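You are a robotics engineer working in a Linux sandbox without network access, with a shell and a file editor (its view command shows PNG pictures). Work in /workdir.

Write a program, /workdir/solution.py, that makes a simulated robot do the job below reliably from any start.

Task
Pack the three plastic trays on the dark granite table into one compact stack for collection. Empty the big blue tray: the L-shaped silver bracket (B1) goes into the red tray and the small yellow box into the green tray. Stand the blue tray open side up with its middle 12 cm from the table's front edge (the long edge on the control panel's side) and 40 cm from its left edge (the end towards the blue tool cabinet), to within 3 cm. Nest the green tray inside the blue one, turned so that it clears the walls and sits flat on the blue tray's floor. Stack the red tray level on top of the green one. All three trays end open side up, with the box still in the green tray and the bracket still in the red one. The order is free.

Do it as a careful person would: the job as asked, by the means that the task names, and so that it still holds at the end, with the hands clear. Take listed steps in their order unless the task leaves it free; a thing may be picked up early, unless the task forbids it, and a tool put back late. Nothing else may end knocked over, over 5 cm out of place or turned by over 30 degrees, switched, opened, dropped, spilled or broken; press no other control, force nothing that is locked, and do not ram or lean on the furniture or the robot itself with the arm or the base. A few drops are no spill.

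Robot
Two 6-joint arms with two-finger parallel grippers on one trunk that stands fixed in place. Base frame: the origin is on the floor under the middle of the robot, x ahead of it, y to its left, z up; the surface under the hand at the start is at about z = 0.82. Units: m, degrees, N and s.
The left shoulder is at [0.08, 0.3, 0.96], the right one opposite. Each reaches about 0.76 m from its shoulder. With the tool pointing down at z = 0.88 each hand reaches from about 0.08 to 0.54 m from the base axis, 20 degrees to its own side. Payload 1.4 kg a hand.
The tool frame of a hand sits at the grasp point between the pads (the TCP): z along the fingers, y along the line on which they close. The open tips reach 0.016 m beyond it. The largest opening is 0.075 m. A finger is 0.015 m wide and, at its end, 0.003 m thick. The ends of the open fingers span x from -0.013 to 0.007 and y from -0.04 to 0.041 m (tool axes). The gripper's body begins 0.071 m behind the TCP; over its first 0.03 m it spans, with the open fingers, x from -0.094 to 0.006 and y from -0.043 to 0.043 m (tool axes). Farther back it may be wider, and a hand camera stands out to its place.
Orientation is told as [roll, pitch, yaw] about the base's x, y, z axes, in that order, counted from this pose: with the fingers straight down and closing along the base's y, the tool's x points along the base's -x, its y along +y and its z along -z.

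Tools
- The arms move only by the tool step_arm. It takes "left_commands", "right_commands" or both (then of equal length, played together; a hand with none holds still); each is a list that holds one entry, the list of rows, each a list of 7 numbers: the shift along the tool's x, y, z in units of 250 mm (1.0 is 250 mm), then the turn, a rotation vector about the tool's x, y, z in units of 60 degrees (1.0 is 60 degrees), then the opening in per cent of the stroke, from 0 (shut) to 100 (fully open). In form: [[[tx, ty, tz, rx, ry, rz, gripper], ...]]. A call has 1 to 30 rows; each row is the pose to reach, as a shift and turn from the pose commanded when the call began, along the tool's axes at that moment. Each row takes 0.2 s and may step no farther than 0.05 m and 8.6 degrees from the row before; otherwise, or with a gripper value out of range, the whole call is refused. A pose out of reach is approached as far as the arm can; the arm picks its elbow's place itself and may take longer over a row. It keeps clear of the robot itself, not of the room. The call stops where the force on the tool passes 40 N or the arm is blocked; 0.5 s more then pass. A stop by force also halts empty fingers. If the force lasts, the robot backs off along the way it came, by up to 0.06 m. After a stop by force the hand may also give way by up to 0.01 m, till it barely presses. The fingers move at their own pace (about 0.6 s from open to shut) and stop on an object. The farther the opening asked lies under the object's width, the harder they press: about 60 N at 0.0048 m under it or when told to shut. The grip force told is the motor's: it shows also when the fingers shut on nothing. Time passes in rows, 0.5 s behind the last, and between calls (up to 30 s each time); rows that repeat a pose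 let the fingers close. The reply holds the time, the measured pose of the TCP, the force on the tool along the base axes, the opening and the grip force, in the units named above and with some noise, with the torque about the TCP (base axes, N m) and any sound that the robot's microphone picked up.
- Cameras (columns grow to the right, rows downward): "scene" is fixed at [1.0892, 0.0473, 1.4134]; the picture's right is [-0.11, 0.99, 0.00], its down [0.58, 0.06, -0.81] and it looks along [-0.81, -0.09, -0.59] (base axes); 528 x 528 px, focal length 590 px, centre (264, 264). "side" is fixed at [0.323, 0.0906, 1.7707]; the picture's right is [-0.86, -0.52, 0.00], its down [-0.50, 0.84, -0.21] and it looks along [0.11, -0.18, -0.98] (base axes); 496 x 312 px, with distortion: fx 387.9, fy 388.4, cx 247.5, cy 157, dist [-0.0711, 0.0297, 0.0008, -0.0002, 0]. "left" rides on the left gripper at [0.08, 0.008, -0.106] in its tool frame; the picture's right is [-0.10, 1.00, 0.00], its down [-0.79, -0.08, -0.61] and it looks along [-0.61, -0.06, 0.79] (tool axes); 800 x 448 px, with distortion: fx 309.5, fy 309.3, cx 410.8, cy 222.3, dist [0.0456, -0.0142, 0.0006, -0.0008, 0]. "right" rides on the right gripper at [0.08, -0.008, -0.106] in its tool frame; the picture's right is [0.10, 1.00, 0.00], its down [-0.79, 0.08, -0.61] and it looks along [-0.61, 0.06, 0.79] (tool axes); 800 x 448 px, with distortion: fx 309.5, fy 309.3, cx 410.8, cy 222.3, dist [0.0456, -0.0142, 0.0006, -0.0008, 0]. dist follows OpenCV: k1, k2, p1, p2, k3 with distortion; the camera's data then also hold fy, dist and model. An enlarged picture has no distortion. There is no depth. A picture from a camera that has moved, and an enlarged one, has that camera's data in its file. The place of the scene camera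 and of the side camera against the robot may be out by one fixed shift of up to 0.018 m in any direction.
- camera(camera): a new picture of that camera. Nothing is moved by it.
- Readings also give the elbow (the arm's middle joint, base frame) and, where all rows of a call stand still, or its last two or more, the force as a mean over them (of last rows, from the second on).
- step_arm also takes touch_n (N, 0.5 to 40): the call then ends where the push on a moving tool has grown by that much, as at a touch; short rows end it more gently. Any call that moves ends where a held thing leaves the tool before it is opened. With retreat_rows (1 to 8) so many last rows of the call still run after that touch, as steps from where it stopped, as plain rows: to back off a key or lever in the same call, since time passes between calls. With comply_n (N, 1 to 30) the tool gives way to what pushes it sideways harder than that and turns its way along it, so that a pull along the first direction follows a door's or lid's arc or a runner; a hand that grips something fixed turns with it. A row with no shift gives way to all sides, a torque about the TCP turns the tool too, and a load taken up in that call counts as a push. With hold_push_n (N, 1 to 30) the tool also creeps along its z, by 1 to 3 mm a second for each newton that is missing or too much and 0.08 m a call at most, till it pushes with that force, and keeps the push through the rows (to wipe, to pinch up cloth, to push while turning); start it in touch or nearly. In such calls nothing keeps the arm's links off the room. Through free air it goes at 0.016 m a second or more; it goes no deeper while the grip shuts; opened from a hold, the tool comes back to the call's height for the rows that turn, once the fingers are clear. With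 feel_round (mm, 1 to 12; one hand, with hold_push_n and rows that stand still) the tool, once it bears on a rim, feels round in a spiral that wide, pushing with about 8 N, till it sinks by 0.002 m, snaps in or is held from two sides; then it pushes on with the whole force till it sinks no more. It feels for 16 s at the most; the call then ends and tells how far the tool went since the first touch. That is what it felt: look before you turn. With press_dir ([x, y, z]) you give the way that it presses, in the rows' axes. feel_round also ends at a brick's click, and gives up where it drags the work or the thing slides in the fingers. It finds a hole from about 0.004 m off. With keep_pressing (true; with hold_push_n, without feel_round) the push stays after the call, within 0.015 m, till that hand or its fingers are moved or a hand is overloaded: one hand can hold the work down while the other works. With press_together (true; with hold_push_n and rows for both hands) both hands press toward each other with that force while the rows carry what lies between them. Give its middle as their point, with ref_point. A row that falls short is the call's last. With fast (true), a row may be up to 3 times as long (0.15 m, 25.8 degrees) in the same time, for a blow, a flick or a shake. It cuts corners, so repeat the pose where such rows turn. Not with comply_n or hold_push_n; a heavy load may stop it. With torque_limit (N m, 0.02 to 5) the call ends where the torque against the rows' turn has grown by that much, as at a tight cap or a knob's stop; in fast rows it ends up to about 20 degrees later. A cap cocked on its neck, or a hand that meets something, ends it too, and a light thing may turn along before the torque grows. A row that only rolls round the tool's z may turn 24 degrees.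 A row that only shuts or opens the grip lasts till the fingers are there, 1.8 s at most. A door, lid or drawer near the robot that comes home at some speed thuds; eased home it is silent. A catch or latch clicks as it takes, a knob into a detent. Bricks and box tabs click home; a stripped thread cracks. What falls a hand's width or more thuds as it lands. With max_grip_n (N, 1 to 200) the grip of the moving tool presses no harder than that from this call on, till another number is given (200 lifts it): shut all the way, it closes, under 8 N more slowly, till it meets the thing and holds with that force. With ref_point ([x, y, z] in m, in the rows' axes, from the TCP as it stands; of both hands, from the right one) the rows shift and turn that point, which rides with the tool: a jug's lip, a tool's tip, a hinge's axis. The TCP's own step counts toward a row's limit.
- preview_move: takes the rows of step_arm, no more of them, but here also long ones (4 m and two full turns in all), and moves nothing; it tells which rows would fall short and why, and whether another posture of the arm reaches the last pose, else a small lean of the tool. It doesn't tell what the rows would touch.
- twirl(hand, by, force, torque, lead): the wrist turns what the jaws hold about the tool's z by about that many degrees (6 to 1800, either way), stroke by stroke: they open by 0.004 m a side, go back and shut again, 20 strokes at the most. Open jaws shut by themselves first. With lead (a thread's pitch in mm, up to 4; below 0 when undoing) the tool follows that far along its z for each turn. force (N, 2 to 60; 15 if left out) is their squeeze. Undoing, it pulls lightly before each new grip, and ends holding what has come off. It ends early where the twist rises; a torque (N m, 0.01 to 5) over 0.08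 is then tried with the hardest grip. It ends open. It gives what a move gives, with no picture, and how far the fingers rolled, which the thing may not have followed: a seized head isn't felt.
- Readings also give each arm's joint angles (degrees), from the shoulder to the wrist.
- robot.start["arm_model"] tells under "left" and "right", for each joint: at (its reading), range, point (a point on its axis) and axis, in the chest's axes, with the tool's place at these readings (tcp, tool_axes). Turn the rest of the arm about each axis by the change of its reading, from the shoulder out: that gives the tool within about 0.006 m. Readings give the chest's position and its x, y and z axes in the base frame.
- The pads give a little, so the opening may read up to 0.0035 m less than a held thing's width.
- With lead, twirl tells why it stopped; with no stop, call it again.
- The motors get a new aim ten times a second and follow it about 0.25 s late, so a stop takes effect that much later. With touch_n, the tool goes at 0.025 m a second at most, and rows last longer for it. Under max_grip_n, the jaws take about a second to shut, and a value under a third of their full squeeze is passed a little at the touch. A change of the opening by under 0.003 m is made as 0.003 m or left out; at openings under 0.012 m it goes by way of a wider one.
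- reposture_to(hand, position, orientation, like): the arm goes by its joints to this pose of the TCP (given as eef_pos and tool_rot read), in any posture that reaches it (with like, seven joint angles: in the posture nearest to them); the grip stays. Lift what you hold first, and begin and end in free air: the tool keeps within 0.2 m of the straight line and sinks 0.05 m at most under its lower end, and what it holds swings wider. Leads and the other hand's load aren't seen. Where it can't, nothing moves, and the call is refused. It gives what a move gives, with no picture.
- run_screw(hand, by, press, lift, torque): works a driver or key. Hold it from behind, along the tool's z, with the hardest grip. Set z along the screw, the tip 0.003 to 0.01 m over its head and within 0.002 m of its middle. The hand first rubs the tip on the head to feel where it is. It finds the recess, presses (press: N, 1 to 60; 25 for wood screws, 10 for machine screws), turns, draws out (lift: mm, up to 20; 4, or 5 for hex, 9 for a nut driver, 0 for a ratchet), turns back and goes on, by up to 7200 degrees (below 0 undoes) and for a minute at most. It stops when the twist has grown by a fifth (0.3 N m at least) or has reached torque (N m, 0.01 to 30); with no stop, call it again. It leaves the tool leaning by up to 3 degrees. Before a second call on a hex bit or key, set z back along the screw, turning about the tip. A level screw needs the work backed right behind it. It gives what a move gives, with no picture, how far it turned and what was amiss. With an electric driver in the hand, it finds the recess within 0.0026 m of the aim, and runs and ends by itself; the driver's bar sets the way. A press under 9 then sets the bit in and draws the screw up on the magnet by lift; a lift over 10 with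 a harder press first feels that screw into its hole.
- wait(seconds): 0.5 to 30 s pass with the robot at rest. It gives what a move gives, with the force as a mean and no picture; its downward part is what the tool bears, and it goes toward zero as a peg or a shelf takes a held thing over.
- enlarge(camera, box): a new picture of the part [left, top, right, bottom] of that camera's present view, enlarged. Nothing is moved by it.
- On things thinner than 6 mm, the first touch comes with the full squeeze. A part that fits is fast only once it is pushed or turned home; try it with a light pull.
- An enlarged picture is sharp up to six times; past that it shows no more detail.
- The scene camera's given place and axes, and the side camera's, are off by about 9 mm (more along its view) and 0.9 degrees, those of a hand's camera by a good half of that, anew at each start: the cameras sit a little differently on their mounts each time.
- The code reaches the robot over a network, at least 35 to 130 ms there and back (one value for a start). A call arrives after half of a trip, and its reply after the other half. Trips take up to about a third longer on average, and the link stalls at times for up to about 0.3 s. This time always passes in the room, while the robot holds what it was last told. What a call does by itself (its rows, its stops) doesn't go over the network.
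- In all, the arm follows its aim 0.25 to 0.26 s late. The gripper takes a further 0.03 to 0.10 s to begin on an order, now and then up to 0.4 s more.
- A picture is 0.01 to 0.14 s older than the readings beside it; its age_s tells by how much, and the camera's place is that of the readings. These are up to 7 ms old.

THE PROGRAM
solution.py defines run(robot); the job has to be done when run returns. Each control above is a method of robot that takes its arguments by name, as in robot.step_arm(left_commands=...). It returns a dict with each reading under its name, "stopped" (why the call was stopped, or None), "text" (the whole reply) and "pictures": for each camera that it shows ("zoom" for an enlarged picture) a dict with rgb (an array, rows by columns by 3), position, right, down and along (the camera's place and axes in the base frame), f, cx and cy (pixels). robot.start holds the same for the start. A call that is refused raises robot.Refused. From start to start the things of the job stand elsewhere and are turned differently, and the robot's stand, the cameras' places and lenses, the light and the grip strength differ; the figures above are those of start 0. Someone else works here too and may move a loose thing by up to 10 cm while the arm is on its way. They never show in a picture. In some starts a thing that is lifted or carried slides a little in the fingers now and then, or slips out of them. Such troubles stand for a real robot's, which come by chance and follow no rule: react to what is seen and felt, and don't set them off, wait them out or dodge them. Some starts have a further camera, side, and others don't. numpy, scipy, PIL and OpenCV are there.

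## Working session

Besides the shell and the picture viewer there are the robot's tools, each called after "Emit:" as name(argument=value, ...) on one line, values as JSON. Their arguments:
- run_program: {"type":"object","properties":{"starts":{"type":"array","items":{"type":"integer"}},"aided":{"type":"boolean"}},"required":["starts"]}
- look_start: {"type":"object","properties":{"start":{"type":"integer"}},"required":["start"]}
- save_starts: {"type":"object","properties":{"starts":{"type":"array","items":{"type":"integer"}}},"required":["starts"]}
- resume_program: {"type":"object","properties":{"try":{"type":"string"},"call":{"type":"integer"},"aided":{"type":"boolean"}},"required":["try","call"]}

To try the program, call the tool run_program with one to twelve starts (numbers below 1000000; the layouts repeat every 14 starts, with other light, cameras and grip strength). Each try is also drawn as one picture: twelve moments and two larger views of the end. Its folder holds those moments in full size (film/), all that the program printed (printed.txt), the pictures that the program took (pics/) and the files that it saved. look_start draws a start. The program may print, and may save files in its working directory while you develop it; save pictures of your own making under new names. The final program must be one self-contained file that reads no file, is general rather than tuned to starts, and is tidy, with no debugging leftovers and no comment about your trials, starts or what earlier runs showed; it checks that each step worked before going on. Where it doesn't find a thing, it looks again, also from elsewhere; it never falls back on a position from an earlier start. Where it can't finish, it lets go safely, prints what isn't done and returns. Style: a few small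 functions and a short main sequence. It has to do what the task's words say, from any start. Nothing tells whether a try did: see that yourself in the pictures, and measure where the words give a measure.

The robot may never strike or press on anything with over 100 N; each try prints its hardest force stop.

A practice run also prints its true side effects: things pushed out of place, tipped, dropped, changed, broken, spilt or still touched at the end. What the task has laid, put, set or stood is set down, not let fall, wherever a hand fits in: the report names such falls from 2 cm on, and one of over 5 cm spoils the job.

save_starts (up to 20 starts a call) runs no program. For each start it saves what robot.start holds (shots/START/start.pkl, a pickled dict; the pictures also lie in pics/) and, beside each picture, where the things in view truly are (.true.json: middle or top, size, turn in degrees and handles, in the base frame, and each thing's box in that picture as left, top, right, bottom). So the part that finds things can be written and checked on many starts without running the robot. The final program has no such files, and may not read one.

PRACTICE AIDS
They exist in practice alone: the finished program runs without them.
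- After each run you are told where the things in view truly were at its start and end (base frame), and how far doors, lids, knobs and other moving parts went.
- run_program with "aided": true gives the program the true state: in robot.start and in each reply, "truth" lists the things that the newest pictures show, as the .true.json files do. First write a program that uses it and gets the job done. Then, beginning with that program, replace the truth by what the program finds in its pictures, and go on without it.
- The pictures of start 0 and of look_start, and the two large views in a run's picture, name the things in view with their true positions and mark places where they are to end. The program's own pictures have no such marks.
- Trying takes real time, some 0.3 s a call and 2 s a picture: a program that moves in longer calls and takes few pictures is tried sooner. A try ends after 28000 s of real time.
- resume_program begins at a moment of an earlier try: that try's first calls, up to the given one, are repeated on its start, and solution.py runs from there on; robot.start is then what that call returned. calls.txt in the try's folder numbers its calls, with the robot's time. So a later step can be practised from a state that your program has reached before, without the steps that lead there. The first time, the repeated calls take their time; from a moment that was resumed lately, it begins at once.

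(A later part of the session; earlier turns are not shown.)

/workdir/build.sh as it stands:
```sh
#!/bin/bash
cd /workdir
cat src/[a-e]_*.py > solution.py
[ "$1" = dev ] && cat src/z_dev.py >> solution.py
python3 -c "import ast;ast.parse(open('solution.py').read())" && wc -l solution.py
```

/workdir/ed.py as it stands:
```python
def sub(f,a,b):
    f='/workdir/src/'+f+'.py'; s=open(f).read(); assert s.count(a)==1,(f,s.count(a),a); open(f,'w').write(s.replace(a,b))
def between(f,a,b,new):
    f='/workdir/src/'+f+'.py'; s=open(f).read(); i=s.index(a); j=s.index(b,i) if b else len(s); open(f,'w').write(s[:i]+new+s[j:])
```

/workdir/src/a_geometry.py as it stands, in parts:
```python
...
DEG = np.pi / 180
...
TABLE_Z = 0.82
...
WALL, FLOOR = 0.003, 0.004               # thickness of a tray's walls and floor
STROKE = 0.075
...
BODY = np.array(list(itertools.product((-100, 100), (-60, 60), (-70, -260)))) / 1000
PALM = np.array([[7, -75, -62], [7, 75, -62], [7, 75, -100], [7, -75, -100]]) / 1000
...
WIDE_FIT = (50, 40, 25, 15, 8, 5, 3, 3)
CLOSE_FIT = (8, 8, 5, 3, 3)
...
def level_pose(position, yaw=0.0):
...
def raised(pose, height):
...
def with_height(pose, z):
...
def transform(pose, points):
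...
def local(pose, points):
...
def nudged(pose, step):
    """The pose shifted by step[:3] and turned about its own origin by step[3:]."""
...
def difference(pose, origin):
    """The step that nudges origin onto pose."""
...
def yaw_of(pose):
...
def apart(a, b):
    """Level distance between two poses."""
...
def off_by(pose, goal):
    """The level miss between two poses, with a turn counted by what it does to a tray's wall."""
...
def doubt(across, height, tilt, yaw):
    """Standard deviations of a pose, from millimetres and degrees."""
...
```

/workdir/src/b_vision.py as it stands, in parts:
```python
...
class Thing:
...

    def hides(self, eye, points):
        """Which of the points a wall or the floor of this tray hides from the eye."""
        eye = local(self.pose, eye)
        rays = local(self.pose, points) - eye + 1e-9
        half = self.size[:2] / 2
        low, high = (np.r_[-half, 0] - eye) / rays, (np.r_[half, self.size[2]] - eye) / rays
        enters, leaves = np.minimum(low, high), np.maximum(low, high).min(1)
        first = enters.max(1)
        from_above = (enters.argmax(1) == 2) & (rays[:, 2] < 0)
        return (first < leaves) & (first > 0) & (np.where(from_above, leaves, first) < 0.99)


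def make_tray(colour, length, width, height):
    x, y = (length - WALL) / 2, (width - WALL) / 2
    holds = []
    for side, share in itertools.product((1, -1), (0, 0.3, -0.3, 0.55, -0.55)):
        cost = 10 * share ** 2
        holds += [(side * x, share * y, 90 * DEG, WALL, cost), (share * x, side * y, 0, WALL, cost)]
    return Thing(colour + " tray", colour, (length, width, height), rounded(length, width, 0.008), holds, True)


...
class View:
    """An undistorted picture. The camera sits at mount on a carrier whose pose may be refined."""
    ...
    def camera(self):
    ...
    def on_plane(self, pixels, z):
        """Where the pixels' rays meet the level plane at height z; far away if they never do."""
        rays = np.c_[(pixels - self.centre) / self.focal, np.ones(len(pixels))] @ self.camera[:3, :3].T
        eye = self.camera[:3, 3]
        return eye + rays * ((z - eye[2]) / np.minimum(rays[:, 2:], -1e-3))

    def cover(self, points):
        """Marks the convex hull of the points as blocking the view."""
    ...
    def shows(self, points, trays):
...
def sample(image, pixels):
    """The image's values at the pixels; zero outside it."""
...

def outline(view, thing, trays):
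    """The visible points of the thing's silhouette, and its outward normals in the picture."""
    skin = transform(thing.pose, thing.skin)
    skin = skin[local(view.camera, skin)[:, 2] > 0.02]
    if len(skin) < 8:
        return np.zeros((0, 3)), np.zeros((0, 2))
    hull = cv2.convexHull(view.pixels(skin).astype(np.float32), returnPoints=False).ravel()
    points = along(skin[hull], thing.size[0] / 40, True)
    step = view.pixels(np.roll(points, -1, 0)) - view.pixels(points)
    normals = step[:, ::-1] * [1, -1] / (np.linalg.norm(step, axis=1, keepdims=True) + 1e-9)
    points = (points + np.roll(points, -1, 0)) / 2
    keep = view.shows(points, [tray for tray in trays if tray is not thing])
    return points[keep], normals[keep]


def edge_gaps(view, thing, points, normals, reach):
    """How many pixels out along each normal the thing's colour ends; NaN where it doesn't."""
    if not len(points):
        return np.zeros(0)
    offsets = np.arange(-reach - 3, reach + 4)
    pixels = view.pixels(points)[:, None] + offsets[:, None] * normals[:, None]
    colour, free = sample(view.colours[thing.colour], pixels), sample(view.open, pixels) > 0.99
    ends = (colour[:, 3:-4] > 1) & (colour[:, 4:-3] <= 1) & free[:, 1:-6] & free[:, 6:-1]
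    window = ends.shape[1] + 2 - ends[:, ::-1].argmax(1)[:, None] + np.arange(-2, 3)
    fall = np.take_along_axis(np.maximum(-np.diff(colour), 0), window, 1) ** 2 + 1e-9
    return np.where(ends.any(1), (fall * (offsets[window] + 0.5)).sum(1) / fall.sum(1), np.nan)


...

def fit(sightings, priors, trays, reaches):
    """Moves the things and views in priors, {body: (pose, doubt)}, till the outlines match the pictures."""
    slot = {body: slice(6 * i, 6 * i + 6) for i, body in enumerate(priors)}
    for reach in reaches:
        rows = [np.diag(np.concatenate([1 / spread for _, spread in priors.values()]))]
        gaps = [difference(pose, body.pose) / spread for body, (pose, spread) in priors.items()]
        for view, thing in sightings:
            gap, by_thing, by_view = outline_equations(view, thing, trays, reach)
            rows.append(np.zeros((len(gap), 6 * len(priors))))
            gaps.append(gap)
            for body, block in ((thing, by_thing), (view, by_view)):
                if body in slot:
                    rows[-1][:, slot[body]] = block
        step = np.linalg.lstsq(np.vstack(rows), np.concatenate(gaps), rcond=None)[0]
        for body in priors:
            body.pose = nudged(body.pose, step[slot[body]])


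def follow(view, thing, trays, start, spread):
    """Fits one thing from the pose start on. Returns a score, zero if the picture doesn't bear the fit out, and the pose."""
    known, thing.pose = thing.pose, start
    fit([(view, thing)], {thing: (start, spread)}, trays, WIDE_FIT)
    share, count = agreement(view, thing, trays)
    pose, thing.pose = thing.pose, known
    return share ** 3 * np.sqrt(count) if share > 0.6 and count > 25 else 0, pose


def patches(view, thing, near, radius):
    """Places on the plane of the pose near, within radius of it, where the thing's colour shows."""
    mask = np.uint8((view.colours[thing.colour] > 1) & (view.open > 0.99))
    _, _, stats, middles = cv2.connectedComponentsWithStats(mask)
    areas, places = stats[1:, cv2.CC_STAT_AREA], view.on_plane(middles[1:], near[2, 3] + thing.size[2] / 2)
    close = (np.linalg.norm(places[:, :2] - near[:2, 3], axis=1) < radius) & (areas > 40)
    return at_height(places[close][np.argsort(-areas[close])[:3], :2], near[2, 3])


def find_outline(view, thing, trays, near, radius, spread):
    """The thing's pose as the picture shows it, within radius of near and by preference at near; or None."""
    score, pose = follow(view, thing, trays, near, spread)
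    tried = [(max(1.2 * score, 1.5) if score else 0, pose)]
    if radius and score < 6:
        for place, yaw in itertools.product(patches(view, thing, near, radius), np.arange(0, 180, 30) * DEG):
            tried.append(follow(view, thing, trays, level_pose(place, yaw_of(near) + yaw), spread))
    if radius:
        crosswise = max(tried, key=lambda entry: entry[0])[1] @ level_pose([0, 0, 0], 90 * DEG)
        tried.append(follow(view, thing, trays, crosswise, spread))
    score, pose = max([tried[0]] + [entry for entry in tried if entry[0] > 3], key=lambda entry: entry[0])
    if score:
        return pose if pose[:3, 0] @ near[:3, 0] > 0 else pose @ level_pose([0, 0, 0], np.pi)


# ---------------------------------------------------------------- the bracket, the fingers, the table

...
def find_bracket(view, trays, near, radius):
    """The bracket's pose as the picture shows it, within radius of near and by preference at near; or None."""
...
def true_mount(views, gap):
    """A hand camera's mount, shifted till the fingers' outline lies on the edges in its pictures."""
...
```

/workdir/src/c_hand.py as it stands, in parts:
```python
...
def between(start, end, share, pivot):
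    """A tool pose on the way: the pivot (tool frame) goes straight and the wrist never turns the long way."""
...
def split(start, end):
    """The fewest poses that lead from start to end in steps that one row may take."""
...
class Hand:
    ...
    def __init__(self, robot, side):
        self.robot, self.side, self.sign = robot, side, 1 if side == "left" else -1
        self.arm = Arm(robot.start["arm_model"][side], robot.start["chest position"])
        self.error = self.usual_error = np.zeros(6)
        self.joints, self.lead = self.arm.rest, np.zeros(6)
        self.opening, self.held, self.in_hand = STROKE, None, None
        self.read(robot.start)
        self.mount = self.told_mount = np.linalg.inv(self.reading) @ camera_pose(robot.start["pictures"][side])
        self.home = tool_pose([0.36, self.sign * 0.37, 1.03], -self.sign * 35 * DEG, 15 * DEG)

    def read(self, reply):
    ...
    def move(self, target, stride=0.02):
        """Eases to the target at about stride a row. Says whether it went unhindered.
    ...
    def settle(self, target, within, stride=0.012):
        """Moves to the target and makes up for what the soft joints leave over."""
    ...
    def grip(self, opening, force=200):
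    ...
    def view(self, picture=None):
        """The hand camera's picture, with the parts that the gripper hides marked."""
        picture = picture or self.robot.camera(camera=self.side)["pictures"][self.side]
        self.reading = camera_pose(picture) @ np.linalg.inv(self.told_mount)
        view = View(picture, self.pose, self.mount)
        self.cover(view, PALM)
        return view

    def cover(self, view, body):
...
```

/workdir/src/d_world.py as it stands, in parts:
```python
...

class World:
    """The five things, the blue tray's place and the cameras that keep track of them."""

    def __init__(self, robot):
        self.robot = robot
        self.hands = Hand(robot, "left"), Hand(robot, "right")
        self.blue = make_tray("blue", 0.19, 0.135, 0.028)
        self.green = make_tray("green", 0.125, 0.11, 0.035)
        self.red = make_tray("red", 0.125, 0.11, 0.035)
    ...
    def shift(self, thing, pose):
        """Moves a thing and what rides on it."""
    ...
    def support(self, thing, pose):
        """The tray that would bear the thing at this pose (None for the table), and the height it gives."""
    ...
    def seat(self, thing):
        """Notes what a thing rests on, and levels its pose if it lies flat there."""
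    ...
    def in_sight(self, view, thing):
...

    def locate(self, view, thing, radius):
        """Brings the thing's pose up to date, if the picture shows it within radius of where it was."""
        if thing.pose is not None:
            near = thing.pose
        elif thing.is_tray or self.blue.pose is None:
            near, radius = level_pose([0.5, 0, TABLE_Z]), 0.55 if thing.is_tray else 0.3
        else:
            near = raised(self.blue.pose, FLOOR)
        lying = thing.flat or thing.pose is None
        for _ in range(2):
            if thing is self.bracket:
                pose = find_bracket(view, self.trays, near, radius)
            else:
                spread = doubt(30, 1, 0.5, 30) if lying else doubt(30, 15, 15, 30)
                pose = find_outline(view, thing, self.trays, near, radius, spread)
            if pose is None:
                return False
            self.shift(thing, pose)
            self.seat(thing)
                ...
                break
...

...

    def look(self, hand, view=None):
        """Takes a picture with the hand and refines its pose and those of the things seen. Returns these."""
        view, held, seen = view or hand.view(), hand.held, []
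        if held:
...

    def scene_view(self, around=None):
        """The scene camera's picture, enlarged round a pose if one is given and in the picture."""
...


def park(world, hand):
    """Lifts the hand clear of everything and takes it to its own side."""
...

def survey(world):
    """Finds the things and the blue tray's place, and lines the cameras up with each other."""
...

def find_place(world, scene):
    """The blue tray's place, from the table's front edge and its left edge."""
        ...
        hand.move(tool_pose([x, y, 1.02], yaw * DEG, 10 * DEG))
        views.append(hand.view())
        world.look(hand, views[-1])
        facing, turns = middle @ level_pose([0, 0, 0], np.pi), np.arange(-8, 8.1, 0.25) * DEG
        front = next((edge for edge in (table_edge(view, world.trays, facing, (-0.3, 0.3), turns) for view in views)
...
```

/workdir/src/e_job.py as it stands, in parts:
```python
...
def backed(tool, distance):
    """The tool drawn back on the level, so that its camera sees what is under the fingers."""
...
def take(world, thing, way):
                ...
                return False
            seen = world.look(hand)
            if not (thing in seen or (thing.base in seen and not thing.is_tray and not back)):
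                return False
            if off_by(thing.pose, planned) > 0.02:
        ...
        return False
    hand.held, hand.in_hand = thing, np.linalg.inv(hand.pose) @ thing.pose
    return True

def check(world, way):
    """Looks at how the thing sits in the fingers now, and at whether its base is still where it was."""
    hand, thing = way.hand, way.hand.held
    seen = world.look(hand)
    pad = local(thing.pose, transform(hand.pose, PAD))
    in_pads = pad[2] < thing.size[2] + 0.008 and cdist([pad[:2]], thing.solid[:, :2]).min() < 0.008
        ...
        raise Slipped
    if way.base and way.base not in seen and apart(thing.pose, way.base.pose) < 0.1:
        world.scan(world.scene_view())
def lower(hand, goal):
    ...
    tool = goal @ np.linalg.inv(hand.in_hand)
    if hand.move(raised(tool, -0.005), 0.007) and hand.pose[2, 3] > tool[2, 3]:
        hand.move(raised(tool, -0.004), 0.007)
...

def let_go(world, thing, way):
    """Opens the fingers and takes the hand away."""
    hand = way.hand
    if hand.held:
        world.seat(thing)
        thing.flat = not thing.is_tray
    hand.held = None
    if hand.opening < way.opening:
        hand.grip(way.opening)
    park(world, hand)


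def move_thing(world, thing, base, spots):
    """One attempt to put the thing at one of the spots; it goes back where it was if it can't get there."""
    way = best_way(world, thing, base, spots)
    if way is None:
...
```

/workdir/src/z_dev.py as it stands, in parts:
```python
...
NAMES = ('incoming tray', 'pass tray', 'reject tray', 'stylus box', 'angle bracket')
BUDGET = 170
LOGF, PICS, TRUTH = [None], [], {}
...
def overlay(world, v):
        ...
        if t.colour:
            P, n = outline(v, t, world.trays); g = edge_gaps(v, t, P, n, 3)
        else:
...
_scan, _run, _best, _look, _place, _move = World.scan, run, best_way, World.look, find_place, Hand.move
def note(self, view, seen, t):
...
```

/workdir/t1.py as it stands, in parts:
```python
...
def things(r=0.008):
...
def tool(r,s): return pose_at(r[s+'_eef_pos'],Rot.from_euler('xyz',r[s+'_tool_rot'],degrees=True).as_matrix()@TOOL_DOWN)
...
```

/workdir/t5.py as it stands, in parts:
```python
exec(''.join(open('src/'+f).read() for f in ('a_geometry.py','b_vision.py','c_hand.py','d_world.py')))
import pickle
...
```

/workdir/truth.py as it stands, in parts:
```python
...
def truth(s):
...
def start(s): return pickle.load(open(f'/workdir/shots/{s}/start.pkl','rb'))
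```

View /workdir/m.png

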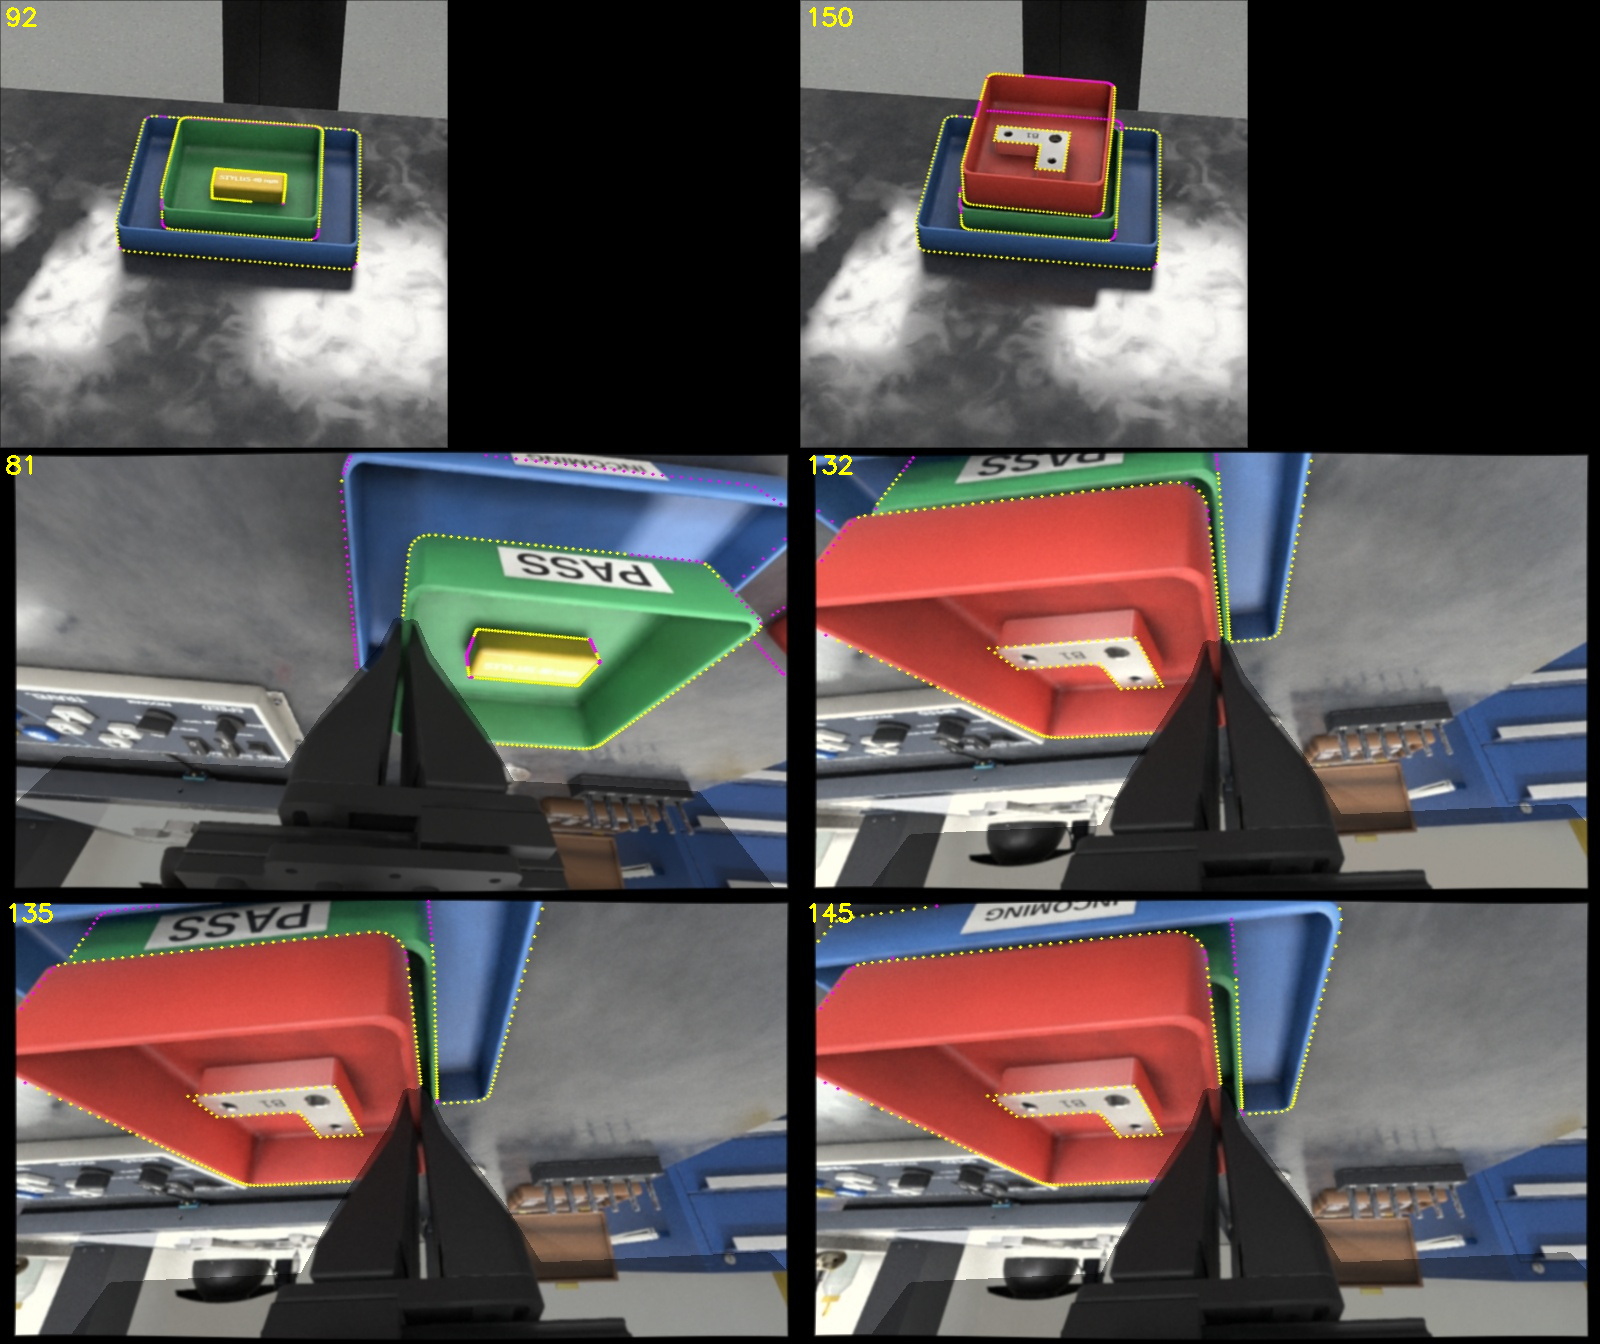

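```bash
cd /workdir; python3 - <<'EOF'
from ed import *
between('b_vision','    def hides(','def make_tray','''    def hides(self, eye, points):
        """Which of the points a wall or the floor of this tray hides from the eye."""
        eye = local(self.pose, eye)
        rays = local(self.pose, points) - eye + 1e-9

        def crossing(inset, bottom):
            half = self.size[:2] / 2 - inset
            low, high = (np.r_[-half, bottom] - eye) / rays, (np.r_[half, self.size[2]] - eye) / rays
            return np.minimum(low, high).max(1), np.maximum(low, high).min(1)
        (enters, leaves), (enters_hollow, leaves_hollow) = crossing(0, 0), crossing(WALL, FLOOR - 0.001)
        strikes = np.where((enters_hollow <= enters) & (enters_hollow < leaves_hollow), leaves_hollow, enters)
        return (0 < enters) & (enters < leaves) & (strikes < 1)


''')
sub('b_vision','return eye + rays * ((z - eye[2]) / np.minimum(rays[:, 2:], -1e-3))','return eye + rays * ((z - eye[2]) / np.minimum(rays[:, 2], -1e-3))[:, None]')
between('b_vision','def edge_gaps(','def fit(','''def edges(view, thing, trays, reach):
    """The outline, and how many pixels out along each normal the thing's colour ends; NaN where it doesn't.

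    Points where the colour ends only because another tray covers it are left out.
    """
    points, normals = outline(view, thing, trays)
    if not len(points):
        return points, normals, np.zeros(0)
    offsets = np.arange(-reach - 3, reach + 4)
    pixels = view.pixels(points)[:, None] + offsets[:, None] * normals[:, None]
    colour, free = sample(view.colours[thing.colour], pixels), sample(view.open, pixels) > 0.99
    ends = (colour[:, 3:-4] > 1) & (colour[:, 4:-3] <= 1) & free[:, 1:-6] & free[:, 6:-1]
    window = ends.shape[1] + 2 - ends[:, ::-1].argmax(1)[:, None] + np.arange(-2, 3)
    fall = np.take_along_axis(np.maximum(-np.diff(colour), 0), window, 1) ** 2 + 1e-9
    gaps = np.where(ends.any(1), (fall * (offsets[window] + 0.5)).sum(1) / fall.sum(1), np.nan)
    beyond = view.on_plane(view.pixels(points) + (np.nan_to_num(gaps)[:, None] + 3) * normals, points[:, 2])
    keep = view.shows(beyond, [tray for tray in trays if tray is not thing])
    return points[keep], normals[keep], gaps[keep]


def agreement(view, thing, trays):
    """The share of the thing's visible outline that the picture bears out, and the count of such points."""
    points, _, gaps = edges(view, thing, trays, 4)
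    count = np.sum(np.abs(gaps) < 1 + 0.0007 * view.focal[0] / local(view.camera, points)[:, 2])
    return count / max(len(gaps), 1), count


def outline_equations(view, thing, trays, reach):
    """Weighted rows: the gap in pixels, and how a step of the thing or of the camera's carrier closes it."""
    points, normals, gaps = edges(view, thing, trays, reach)
    points, normals, gaps = (part[np.isfinite(gaps)] for part in (points, normals, gaps))
    inside = local(view.camera, points)
    slope = normals * view.focal / inside[:, 2:]
    slope = np.c_[slope, -(slope * inside[:, :2]).sum(1) / inside[:, 2]] @ view.camera[:3, :3].T
    by_thing, by_view = (np.c_[slope, np.cross(points - body.pose[:3, 3], slope)] for body in (thing, view))
    scale = max(reach / 3, 1)
    weight = 1 / (1 + (gaps / scale) ** 2) / np.sqrt(scale) / 1.5
    rows = weight[:, None] * np.c_[gaps, by_thing, -by_view]
    # Blur makes all of an outline look a little wide or narrow, so what the gaps have in common counts less.
    total = weight @ weight + 1e-9
    rows -= (1 - (1 + 0.3 * total) ** -0.5) / total * np.outer(weight, weight @ rows)
    return rows[:, 0], rows[:, 1:7], rows[:, 7:]


''')
between('b_vision','def follow(','def patches','''def follow(view, thing, trays, start, spread, reaches=WIDE_FIT):
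    """Fits one thing from the pose start on and leaves it as it was. Returns a Match."""
    known, thing.pose = thing.pose, start
    fit([(view, thing)], {thing: (start, spread)}, trays, reaches)
    share, count = agreement(view, thing, trays)
    pose, thing.pose = thing.pose, known
    return Match(share ** 3 * np.sqrt(count) if share > 0.6 and count > 25 else 0, share, pose)


''')
sub('b_vision','def outline(','''Match = collections.namedtuple("Match", "score share pose")


def outline(''')
between('b_vision','def find_outline(','# ---------------------------------------------------------------- the bracket','''def find_outline(view, thing, trays, near, radius, spread):
    """The best Match of the thing within radius of the pose near, turned any way."""
    starts = [level_pose(place, yaw_of(near) + yaw * DEG)
              for place in patches(view, thing, near, radius) for yaw in range(0, 180, 30)]
    matches = [follow(view, thing, trays, start, spread) for start in [near] + starts]
    best = max(matches, key=lambda match: match.score)
    crosswise = follow(view, thing, trays, best.pose @ level_pose([0, 0, 0], 90 * DEG), spread)
    best = max(best, crosswise, key=lambda match: match.score)
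    if best.pose[:3, 0] @ near[:3, 0] < 0:
        return best._replace(pose=best.pose @ level_pose([0, 0, 0], np.pi))
    return best


''')
between('d_world','    def locate(','    def scene_view','''    def search(self, view, thing, radius):
        """The thing's pose where the picture shows it within radius of where it was, or None."""
        near = thing.pose
        if near is None:
            near, radius = (level_pose([0.5, 0, TABLE_Z]), 0.55) if thing.is_tray else (self.blue.pose, radius)
        if thing is self.bracket:
            return find_bracket(view, self.trays, near, radius)
        kept = follow(view, thing, self.trays, near, doubt(2, 0.5, 0.3, 2), CLOSE_FIT)
        if kept.score and (kept.share > 0.8 or not radius):
            return kept.pose
        if not radius:
            moved = follow(view, thing, self.trays, near, doubt(8, 0.5, 0.3, 8))
            return moved.pose if moved.score and off_by(moved.pose, near) < 0.02 else None
        level = level_pose([*near[:2, 3], self.support(thing, near)[1]], yaw_of(near))
        lying = find_outline(view, thing, self.trays, level, radius, doubt(30, 1, 0.5, 30))
        matches = [kept._replace(score=1.3 * kept.score), lying._replace(score=1.15 * lying.score)]
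        if thing.is_tray and lying.share < 0.85:
            matches.append(find_outline(view, thing, self.trays, near, radius, doubt(30, 10, 10, 30)))
        best = max(matches, key=lambda match: match.score)
        return best.pose if best.score > 3 or (best.score and best is matches[0]) else None

    def locate(self, view, thing, radius):
        """Brings the thing's pose up to date from the picture. Says whether it was found."""
        for _ in range(2):
            pose = self.search(view, thing, radius)
            if pose is None:
                return False
            self.shift(thing, pose)
            self.seat(thing)
            if abs(thing.pose[2, 3] - pose[2, 3]) < 0.002:
                break
        return True

    def scan(self, view):
        """Searches a picture for all the loose things. Returns those found."""
        return [thing for thing in self.loose
                if (thing.is_tray or self.blue.pose is not None)
                and self.in_sight(view, thing) and self.locate(view, thing, 0.16)]

    def stands(self, view, tray):
        """Whether the picture shows the tray about where it is thought to be."""
        match = follow(view, tray, self.trays, tray.pose, doubt(8, 4, 2, 3) if tray.flat else doubt(8, 8, 8, 8))
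        return match.score > 0 and off_by(match.pose, tray.pose) < 0.016

    def look(self, hand, around=None):
        """Refines the hand's pose and those of the things by its picture. Returns the things seen.

        With a pose around, the scene camera's picture of that part counts too.
        """
        view, held = hand.view(), hand.held
        if held:
            self.shift(held, hand.pose @ hand.in_hand)
            if held.is_tray:
                self.shift(held, follow(view, held, self.trays, held.pose, doubt(5, 5, 5, 3)).pose)
        views = [view] if around is None else [view, self.scene_view(around)]
        sightings = [(each, tray) for each in views for tray in self.trays
                     if self.in_sight(each, tray) and self.stands(each, tray)]
        before = {tray: tray.pose for _, tray in sightings}
        priors = {tray: (tray.pose, doubt(1, 0.3, 0.1, 0.5) if tray.flat else doubt(5, 5, 4, 4)) for tray in before}
        priors[view] = nudged(hand.reading, 0.7 * hand.error + 0.3 * hand.usual_error), doubt(3, 3, 1.5, 1.5)
        fit(sightings, priors, self.trays, WIDE_FIT[2:])
        hand.error = difference(view.pose, hand.reading)
        fitted = {tray: tray.pose for tray in self.trays if tray in before}
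        for tray in fitted:
            tray.pose = before[tray]
        for tray, pose in fitted.items():
            self.shift(tray, pose)
            if tray in self.loose:
                self.seat(tray)
        if held in fitted:
            hand.in_hand = np.linalg.inv(hand.pose) @ held.pose
        elif held:
            self.shift(held, hand.pose @ hand.in_hand)
        items = [thing for thing in self.loose if not thing.is_tray and thing.pose is not None]
        return list(fitted) + [item for item in items if self.in_sight(view, item) and self.locate(view, item, 0)]

''')
sub('d_world','''        views.append(hand.view())
        world.look(hand, views[-1])
''','''        world.look(hand)
        views.append(hand.last_view)
''')
sub('c_hand','''        self.cover(view, PALM)
''','''        self.cover(view, PALM)
        self.last_view = view
''')
sub('c_hand','self.opening, self.held, self.in_hand = STROKE, None, None','self.opening, self.held, self.in_hand, self.last_view = STROKE, None, None, None')
sub('e_job','''    hand.held, hand.in_hand = thing, np.linalg.inv(hand.pose) @ thing.pose
''','''    hand.held, hand.in_hand, thing.flat = thing, np.linalg.inv(hand.pose) @ thing.pose, False
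''')
sub('e_job','''    seen = world.look(hand)
    pad =''','''    arrived = way.base is not None and apart(thing.pose, way.base.pose) < 0.05
    seen = world.look(hand, thing.pose if arrived and thing.is_tray else None)
    pad =''')
sub('e_job','''    hand, thing = way.hand, way.hand.held
    arrived''','''    hand, thing = way.hand, way.hand.held
    world.shift(thing, hand.pose @ hand.in_hand)
    arrived''')
sub('e_job','if way.base and way.base not in seen and apart(thing.pose, way.base.pose) < 0.1:','if arrived and way.base not in seen:')
sub('e_job','hand.pose[2, 3] > tool[2, 3]:','hand.pose[2, 3] > tool[2, 3] + 0.003:')
between('e_job','def let_go','def move_thing','''def let_go(world, thing, way):
    """Opens the fingers, looks at how the thing lies and takes the hand away."""
    hand = way.hand
    if hand.held:
        world.seat(thing)
        hand.held, thing.flat = None, False
    if hand.opening < way.opening:
        hand.grip(way.opening)
    rise_clear(world, hand)
    hand.move(backed(raised(hand.pose, 0.03), 0.04))
    world.look(hand, thing.pose)
    park(world, hand)


''')
between('d_world','def park(','def survey','''def rise_clear(world, hand):
    """Draws the hand straight up till it is over everything."""
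    clear = max([thing.top for thing in world.known] + [TABLE_Z + 0.035]) + 0.04
    if hand.pose[2, 3] < clear - 0.012:
        hand.settle(with_height(hand.pose, clear), 0.012, 0.01)


def park(world, hand):
    rise_clear(world, hand)
    hand.opening = STROKE
    if np.linalg.norm(difference(hand.home, hand.pose)[:3]) > 0.03:
        hand.settle(hand.home, 0.03, 0.02)


''')
sub('d_world','''        if thing is self.bracket:
            return find''','''        if thing is self.bracket:
            return find''')
sub('d_world','''            near, radius = (level_pose([0.5, 0, TABLE_Z]), 0.55) if thing.is_tray else (self.blue.pose, radius)
''','''            near = level_pose([0.5, 0, TABLE_Z]) if thing.is_tray else raised(self.blue.pose, FLOOR)
            radius = 0.55 if thing.is_tray else radius
''')
sub('z_dev','P, n = outline(v, t, world.trays); g = edge_gaps(v, t, P, n, 3)','P, n, g = edges(v, t, world.trays, 4)')
sub('z_dev','''def look(self, hand, view=None):
    view = view or hand.view(); t = time.process_time(); seen = _look(self, hand, view); note(self, view, seen, time.process_time() - t)''','''def look(self, hand, around=None):
    t = time.process_time(); seen = _look(self, hand, around); note(self, hand.last_view, seen, time.process_time() - t)''')
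sub('z_dev','BUDGET = 170','BUDGET = 260')
EOF
./build.sh dev; cat > t3.py <<'EOF'
exec(''.join(open('src/'+f).read() for f in ('a_geometry.py','b_vision.py','c_hand.py','d_world.py')))
import pickle,time
from truth import *
class R: pass
for s in range(20):
    r=R(); r.start=start(s); w=World(r)
    tr=truth(s); v=View(r.start['pictures']['scene'],w.scene_pose); t=time.time()
    for h in w.hands: h.cover(v,BODY)
    seen=w.scan(v); t=time.time()-t
    line=''
    for th,n in zip(w.things,('incoming tray','pass tray','reject tray','stylus box','angle bracket')):
        if th.pose is None: line+=' NONE'; continue
        p=transform(th.pose,np.array([.007,.006,0]) if th is w.bracket else np.zeros(3)); per=360 if th is w.bracket else 180
        line+=' (%d,%d,%d%s)'%(*((p[:2]-tr[n]['centre'][:2])*1000),(yaw_of(th.pose)/DEG-tr[n]['yaw']+per/2)%per-per/2,'' if th.flat else '!')
    print(s,line,'%.1fs'%t)
EOF
python3 t3.py
```

```text
1165 solution.py
0  (-11,-6,0) (-12,-6,0) (-11,-4,0) (-9,-6,0) (-9,-6,0) 0.9s
1  (6,13,0) (9,16,0!) (3,15,0) (9,14,0) (7,13,0) 1.0s
2  (10,-7,0) (9,-5,0) (12,-9,0) (10,-8,0) (11,-8,0) 0.9s
3  (13,8,0) (11,8,-1) (16,9,0) (13,6,-1) (14,7,0) 1.0s
4  (16,-14,0!) (22,-13,0!) (21,-29,80!) (21,-26,1) (20,-31,0) 1.2s
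5  (9,4,0) (14,8,0) (-2,2,-89) (10,5,0) (9,5,0) 0.8s
6  (7,-23,0) (5,-22,0) (8,-24,0) (8,-23,0) (9,-24,0) 0.9s
7  (-6,0,0) (-4,4,0) (-6,0,0) (-4,1,0) (-4,0,0) 0.9s
8  (8,23,0) (7,26,0!) (16,23,0) (13,23,-1) (13,22,0) 1.2s
9  (3,-12,0) (5,-9,0) (4,-17,0) (2,-12,0) (3,-16,0) 0.9s
10  (-5,0,0) (-11,-3,-1) (0,2,0) (-6,-1,0) (-4,0,0) 0.8s
11  (4,-4,0) (9,-1,0) (10,-8,0) (11,-3,0) (10,-4,-1) 1.5s
12  (-20,-22,0) (-21,-20,0) (-21,-26,0) (-19,-22,0) (-19,-23,0) 0.8s
13  (7,6,0!) (12,6,0!) (12,0,0) (12,4,0) (11,2,0) 1.1s
14  (10,3,0!) (16,8,0!) (13,3,0) (11,3,0) (12,2,0) 1.3s
15  (-2,-15,0) (2,-14,1) (-8,-15,0) (0,-15,1) (-2,-15,0) 0.9s
16  (-1,10,0!) (0,16,0!) (3,9,0!) (1,12,0) (0,10,0) 1.3s
17  (2,-10,0!) (-2,-13,1) (-14,-5,0) (7,-9,1) (5,-9,0) 0.9s
18  (20,-10,0) (29,-3,0) (21,-12,1!) (24,-6,0) (23,-7,0) 1.3s
19  (17,12,0) (19,13,0) (18,12,0) (19,11,-1) (17,11,0) 1.0s
```

```bash
cd /workdir; python3 - <<'EOF'
from ed import *
between('d_world','def survey(','def find_place','''def first_view(world, hand):
    """Parks the hand, and learns from its fingers in two pictures where its camera really sits."""
    first = hand.view(world.robot.start["pictures"][hand.side])
    park(world, hand)
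    view = hand.view()
    hand.mount = view.mount = true_mount([first, view], hand.gap)
    return view


def line_up(world, scene, views):
    """Finds the trays, and fits the poses of the scene camera and of the hands to them."""
    for view, tray in itertools.product([scene] + views, world.things[:3]):
        if tray.pose is None:
            match = find_outline(view, tray, world.trays, WORKPLACE, 0.55, doubt(30, 25, 3, 30))
            tray.pose = match.pose if match.score > 4 else None
    priors = {tray: (level_pose([*tray.pose[:2, 3], TABLE_Z], yaw_of(tray.pose)), doubt(50, 0.5, 0.2, 5))
              for tray in world.trays}
    priors.update({view: (view.pose, doubt(3, 3, 4, 4)) for view in views})
    priors[scene] = scene.pose, doubt(15, 20, 1.5, 1.5)
    fit([(scene, tray) for tray in world.trays], priors, world.trays, WIDE_FIT)
    fit(list(itertools.product([scene] + views, world.trays)), priors, world.trays, (60, 60) + WIDE_FIT + CLOSE_FIT)
    for hand, view in zip(world.hands, views):
        hand.error = hand.usual_error = difference(view.pose, hand.reading)
    world.scene_pose = scene.pose


def survey(world):
    views = [first_view(world, hand) for hand in world.hands]
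    scene = world.scene_view()
    line_up(world, scene, views)
    world.scan(scene)
    return scene


''')
sub('d_world','level_pose([0.5, 0, TABLE_Z]) if','WORKPLACE if')
sub('d_world','class World:','WORKPLACE = level_pose([0.5, 0, TABLE_Z])\n\n\nclass World:')
EOF
./build.sh dev; cat > t3.py <<'EOF'
exec(''.join(open('src/'+f).read() for f in ('a_geometry.py','b_vision.py','c_hand.py','d_world.py')))
import pickle,time
from truth import *
class R: pass
for s in range(20):
    r=R(); r.start=start(s); w=World(r)
    tr=truth(s); v=View(r.start['pictures']['scene'],w.scene_pose); t=time.time()
    for h in w.hands: h.cover(v,BODY)
    line_up(w,v,[h.view(r.start['pictures'][h.side]) for h in w.hands])
    seen=w.scan(v); t=time.time()-t
    line=''
    for th,n in zip(w.things,('incoming tray','pass tray','reject tray','stylus box','angle bracket')):
        if th.pose is None: line+=' NONE'; continue
        p=transform(th.pose,np.array([.007,.006,0]) if th is w.bracket else np.zeros(3)); per=360 if th is w.bracket else 180
        line+=' (%d,%d,%d%s)'%(*((p[:2]-tr[n]['centre'][:2])*1000),(yaw_of(th.pose)/DEG-tr[n]['yaw']+per/2)%per-per/2,'' if th.flat else '!')
    print(s,line,'%.1fs'%t,[(h.error*[1e3,1e3,1e3,57,57,57]).round().astype(int).tolist() for h in w.hands])
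EOF
python3 t3.py
```

```text
1178 solution.py
0  (-2,-3,0) (-6,-3,0) (-1,0,0) (0,-4,-1) (0,-4,0) 1.2s [[-1, -2, -7, -2, -1, 4], [0, 2, -4, -2, 0, 3]]
1  (0,-2,0) (-2,-1,0) (0,0,-1) (2,-2,-1) (2,-1,0) 1.5s [[-1, -1, 0, -1, 4, -4], [0, 1, -8, 4, 1, -4]]
2  (0,-3,0) (-1,-3,0) (1,-5,0) (0,-4,0) (1,-4,0) 1.2s [[0, 0, 1, -2, -1, 1], [0, 0, -4, 1, 0, 0]]
3  (-3,0,0) (-6,0,-1) (1,2,0) (-3,-1,-1) (-2,1,0) 1.5s [[1, 2, 6, -1, -1, -1], [0, -2, -9, 0, -2, -2]]
4  (0,0,0) (3,0,0) (0,-1,0) (2,-2,0) (1,-4,0) 1.4s [[0, 1, -6, 1, -1, 4], [0, -1, 0, -1, -3, -2]]
5  (0,-1,0) (-2,-1,0) (1,-1,0) (1,0,0) (1,0,0) 1.2s [[-1, 2, -4, -2, -1, -1], [1, -2, 1, 2, -3, -2]]
6  (1,-10,0) (0,-6,0) (4,-12,0) (3,-10,0) (4,-13,0) 1.1s [[0, 2, -2, -1, 0, -3], [0, -2, -2, -2, 0, 1]]
7  (-1,0,-1) (-5,0,0) (1,2,0) (0,-1,-1) (1,-1,-1) 1.2s [[-1, 0, 2, -1, 5, 2], [0, 0, -4, 1, 4, 1]]
8  (1,-1,0) (0,0,0) (1,1,0) (3,-1,0) (3,-1,0) 1.1s [[-1, 0, 2, -3, 2, 0], [1, 1, 3, 1, -3, 0]]
9  (0,-4,0) (-2,-3,0) (0,-2,0) (-1,-5,0) (0,-7,0) 1.1s [[0, 0, -3, 1, -2, 0], [0, 0, 0, 0, 3, 2]]
10  (0,0,0) (-2,-2,0) (0,0,0) (0,0,0) (0,0,0) 1.1s [[-1, 1, 2, -2, 0, -3], [0, -1, -10, 0, 0, 1]]
11  (2,-2,0) (0,0,0) (4,-3,0) (4,-2,-1) (4,-2,0) 1.4s [[-1, 1, 2, 0, 1, -2], [0, 0, -9, -1, 0, 4]]
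12  (1,0,0) (0,0,0) (0,-1,0) (2,0,0) (2,-1,0) 1.2s [[0, 0, -4, -2, 0, 1], [-1, -1, -3, 2, 1, -4]]
13  (2,6,0) (5,6,0) (-1,6,0) (4,6,0) (4,4,0) 1.2s [[0, 0, 1, 2, 1, -1], [-1, 0, 0, 1, 1, 2]]
14  (-6,-5,0) (-8,-5,0) (-4,-3,0) (-4,-5,0) (-3,-5,0) 1.2s [[0, -1, -7, -2, -1, 4], [0, 1, -4, -1, -1, 4]]
15  (3,0,0) (2,0,0) (3,-1,-1) (6,-1,0) (6,-1,0) 1.2s [[0, 1, -2, 0, 3, -3], [0, -1, -2, 5, 1, -4]]
16  (-2,0,0) (0,0,0) (-5,0,0) (0,0,0) (-1,0,0) 1.2s [[0, -1, 1, -2, -2, 2], [0, 1, 1, 1, 0, 2]]
17  (2,0,0) (1,0,0) (0,-1,0) (6,0,0) (4,0,0) 1.2s [[0, 1, 0, -1, -1, 0], [0, -2, 1, 0, -3, -2]]
18  (0,-3,0) (3,-2,0) (0,-4,0) (1,-2,0) (1,-2,0) 1.2s [[0, 1, -1, 1, -2, 4], [0, -1, 0, -1, -3, -2]]
19  (-4,3,0) (-2,1,1) (-6,3,0) (-2,2,0) (-4,2,0) 1.4s [[0, 4, 0, -2, -1, 0], [0, -4, -4, 1, -3, -2]]
```

```bash
cd /workdir; cat > summ.py <<'EOF'
import sys,glob,re,os
for d in sorted(glob.glob(f'runs/{sys.argv[1]}_*'),key=lambda d:int(d.split('start')[1])):
    if not os.path.exists(d+'/dev.txt'): print(d,'no dev', open(d+'/printed.txt').read()[-200:]); continue
    L=open(d+'/dev.txt').read().split('\n'); n=0; out=[]
    for l in L:
        m=re.match(r'\s+#(\d+)|SEE v(\d+)',l)
        if m: n=int(m.group(1) or m.group(2))
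        if l.startswith('PLAN'):
            m=re.match(r'PLAN (\w+).*-> (\w+).* (left|right) grip (\S+) pitch (\d+) heading (\S+) -> (\S+) cost (\S+)',l)
            out.append('%d:%s>%s %s p%s h%s>%s c%s'%((n,m.group(1),m.group(2)[:3],m.group(3)[0].upper())+m.groups()[4:]) if m else l)
        elif l.startswith('PLACE'): out.append(l)
        elif 'stopped' in l or 'sound' in l or 'heard' in l: out.append('%d:!!'%n+re.sub(r'.*gap \S+ t \d+','',l)[:90])
    print(d.split('/')[1],'calls',n,'|',' | '.join(out)); print('    ',open(d+'/printed.txt').read().strip()[-300:].replace('\n',' / '))
EOF
```

```text
(no output)
```

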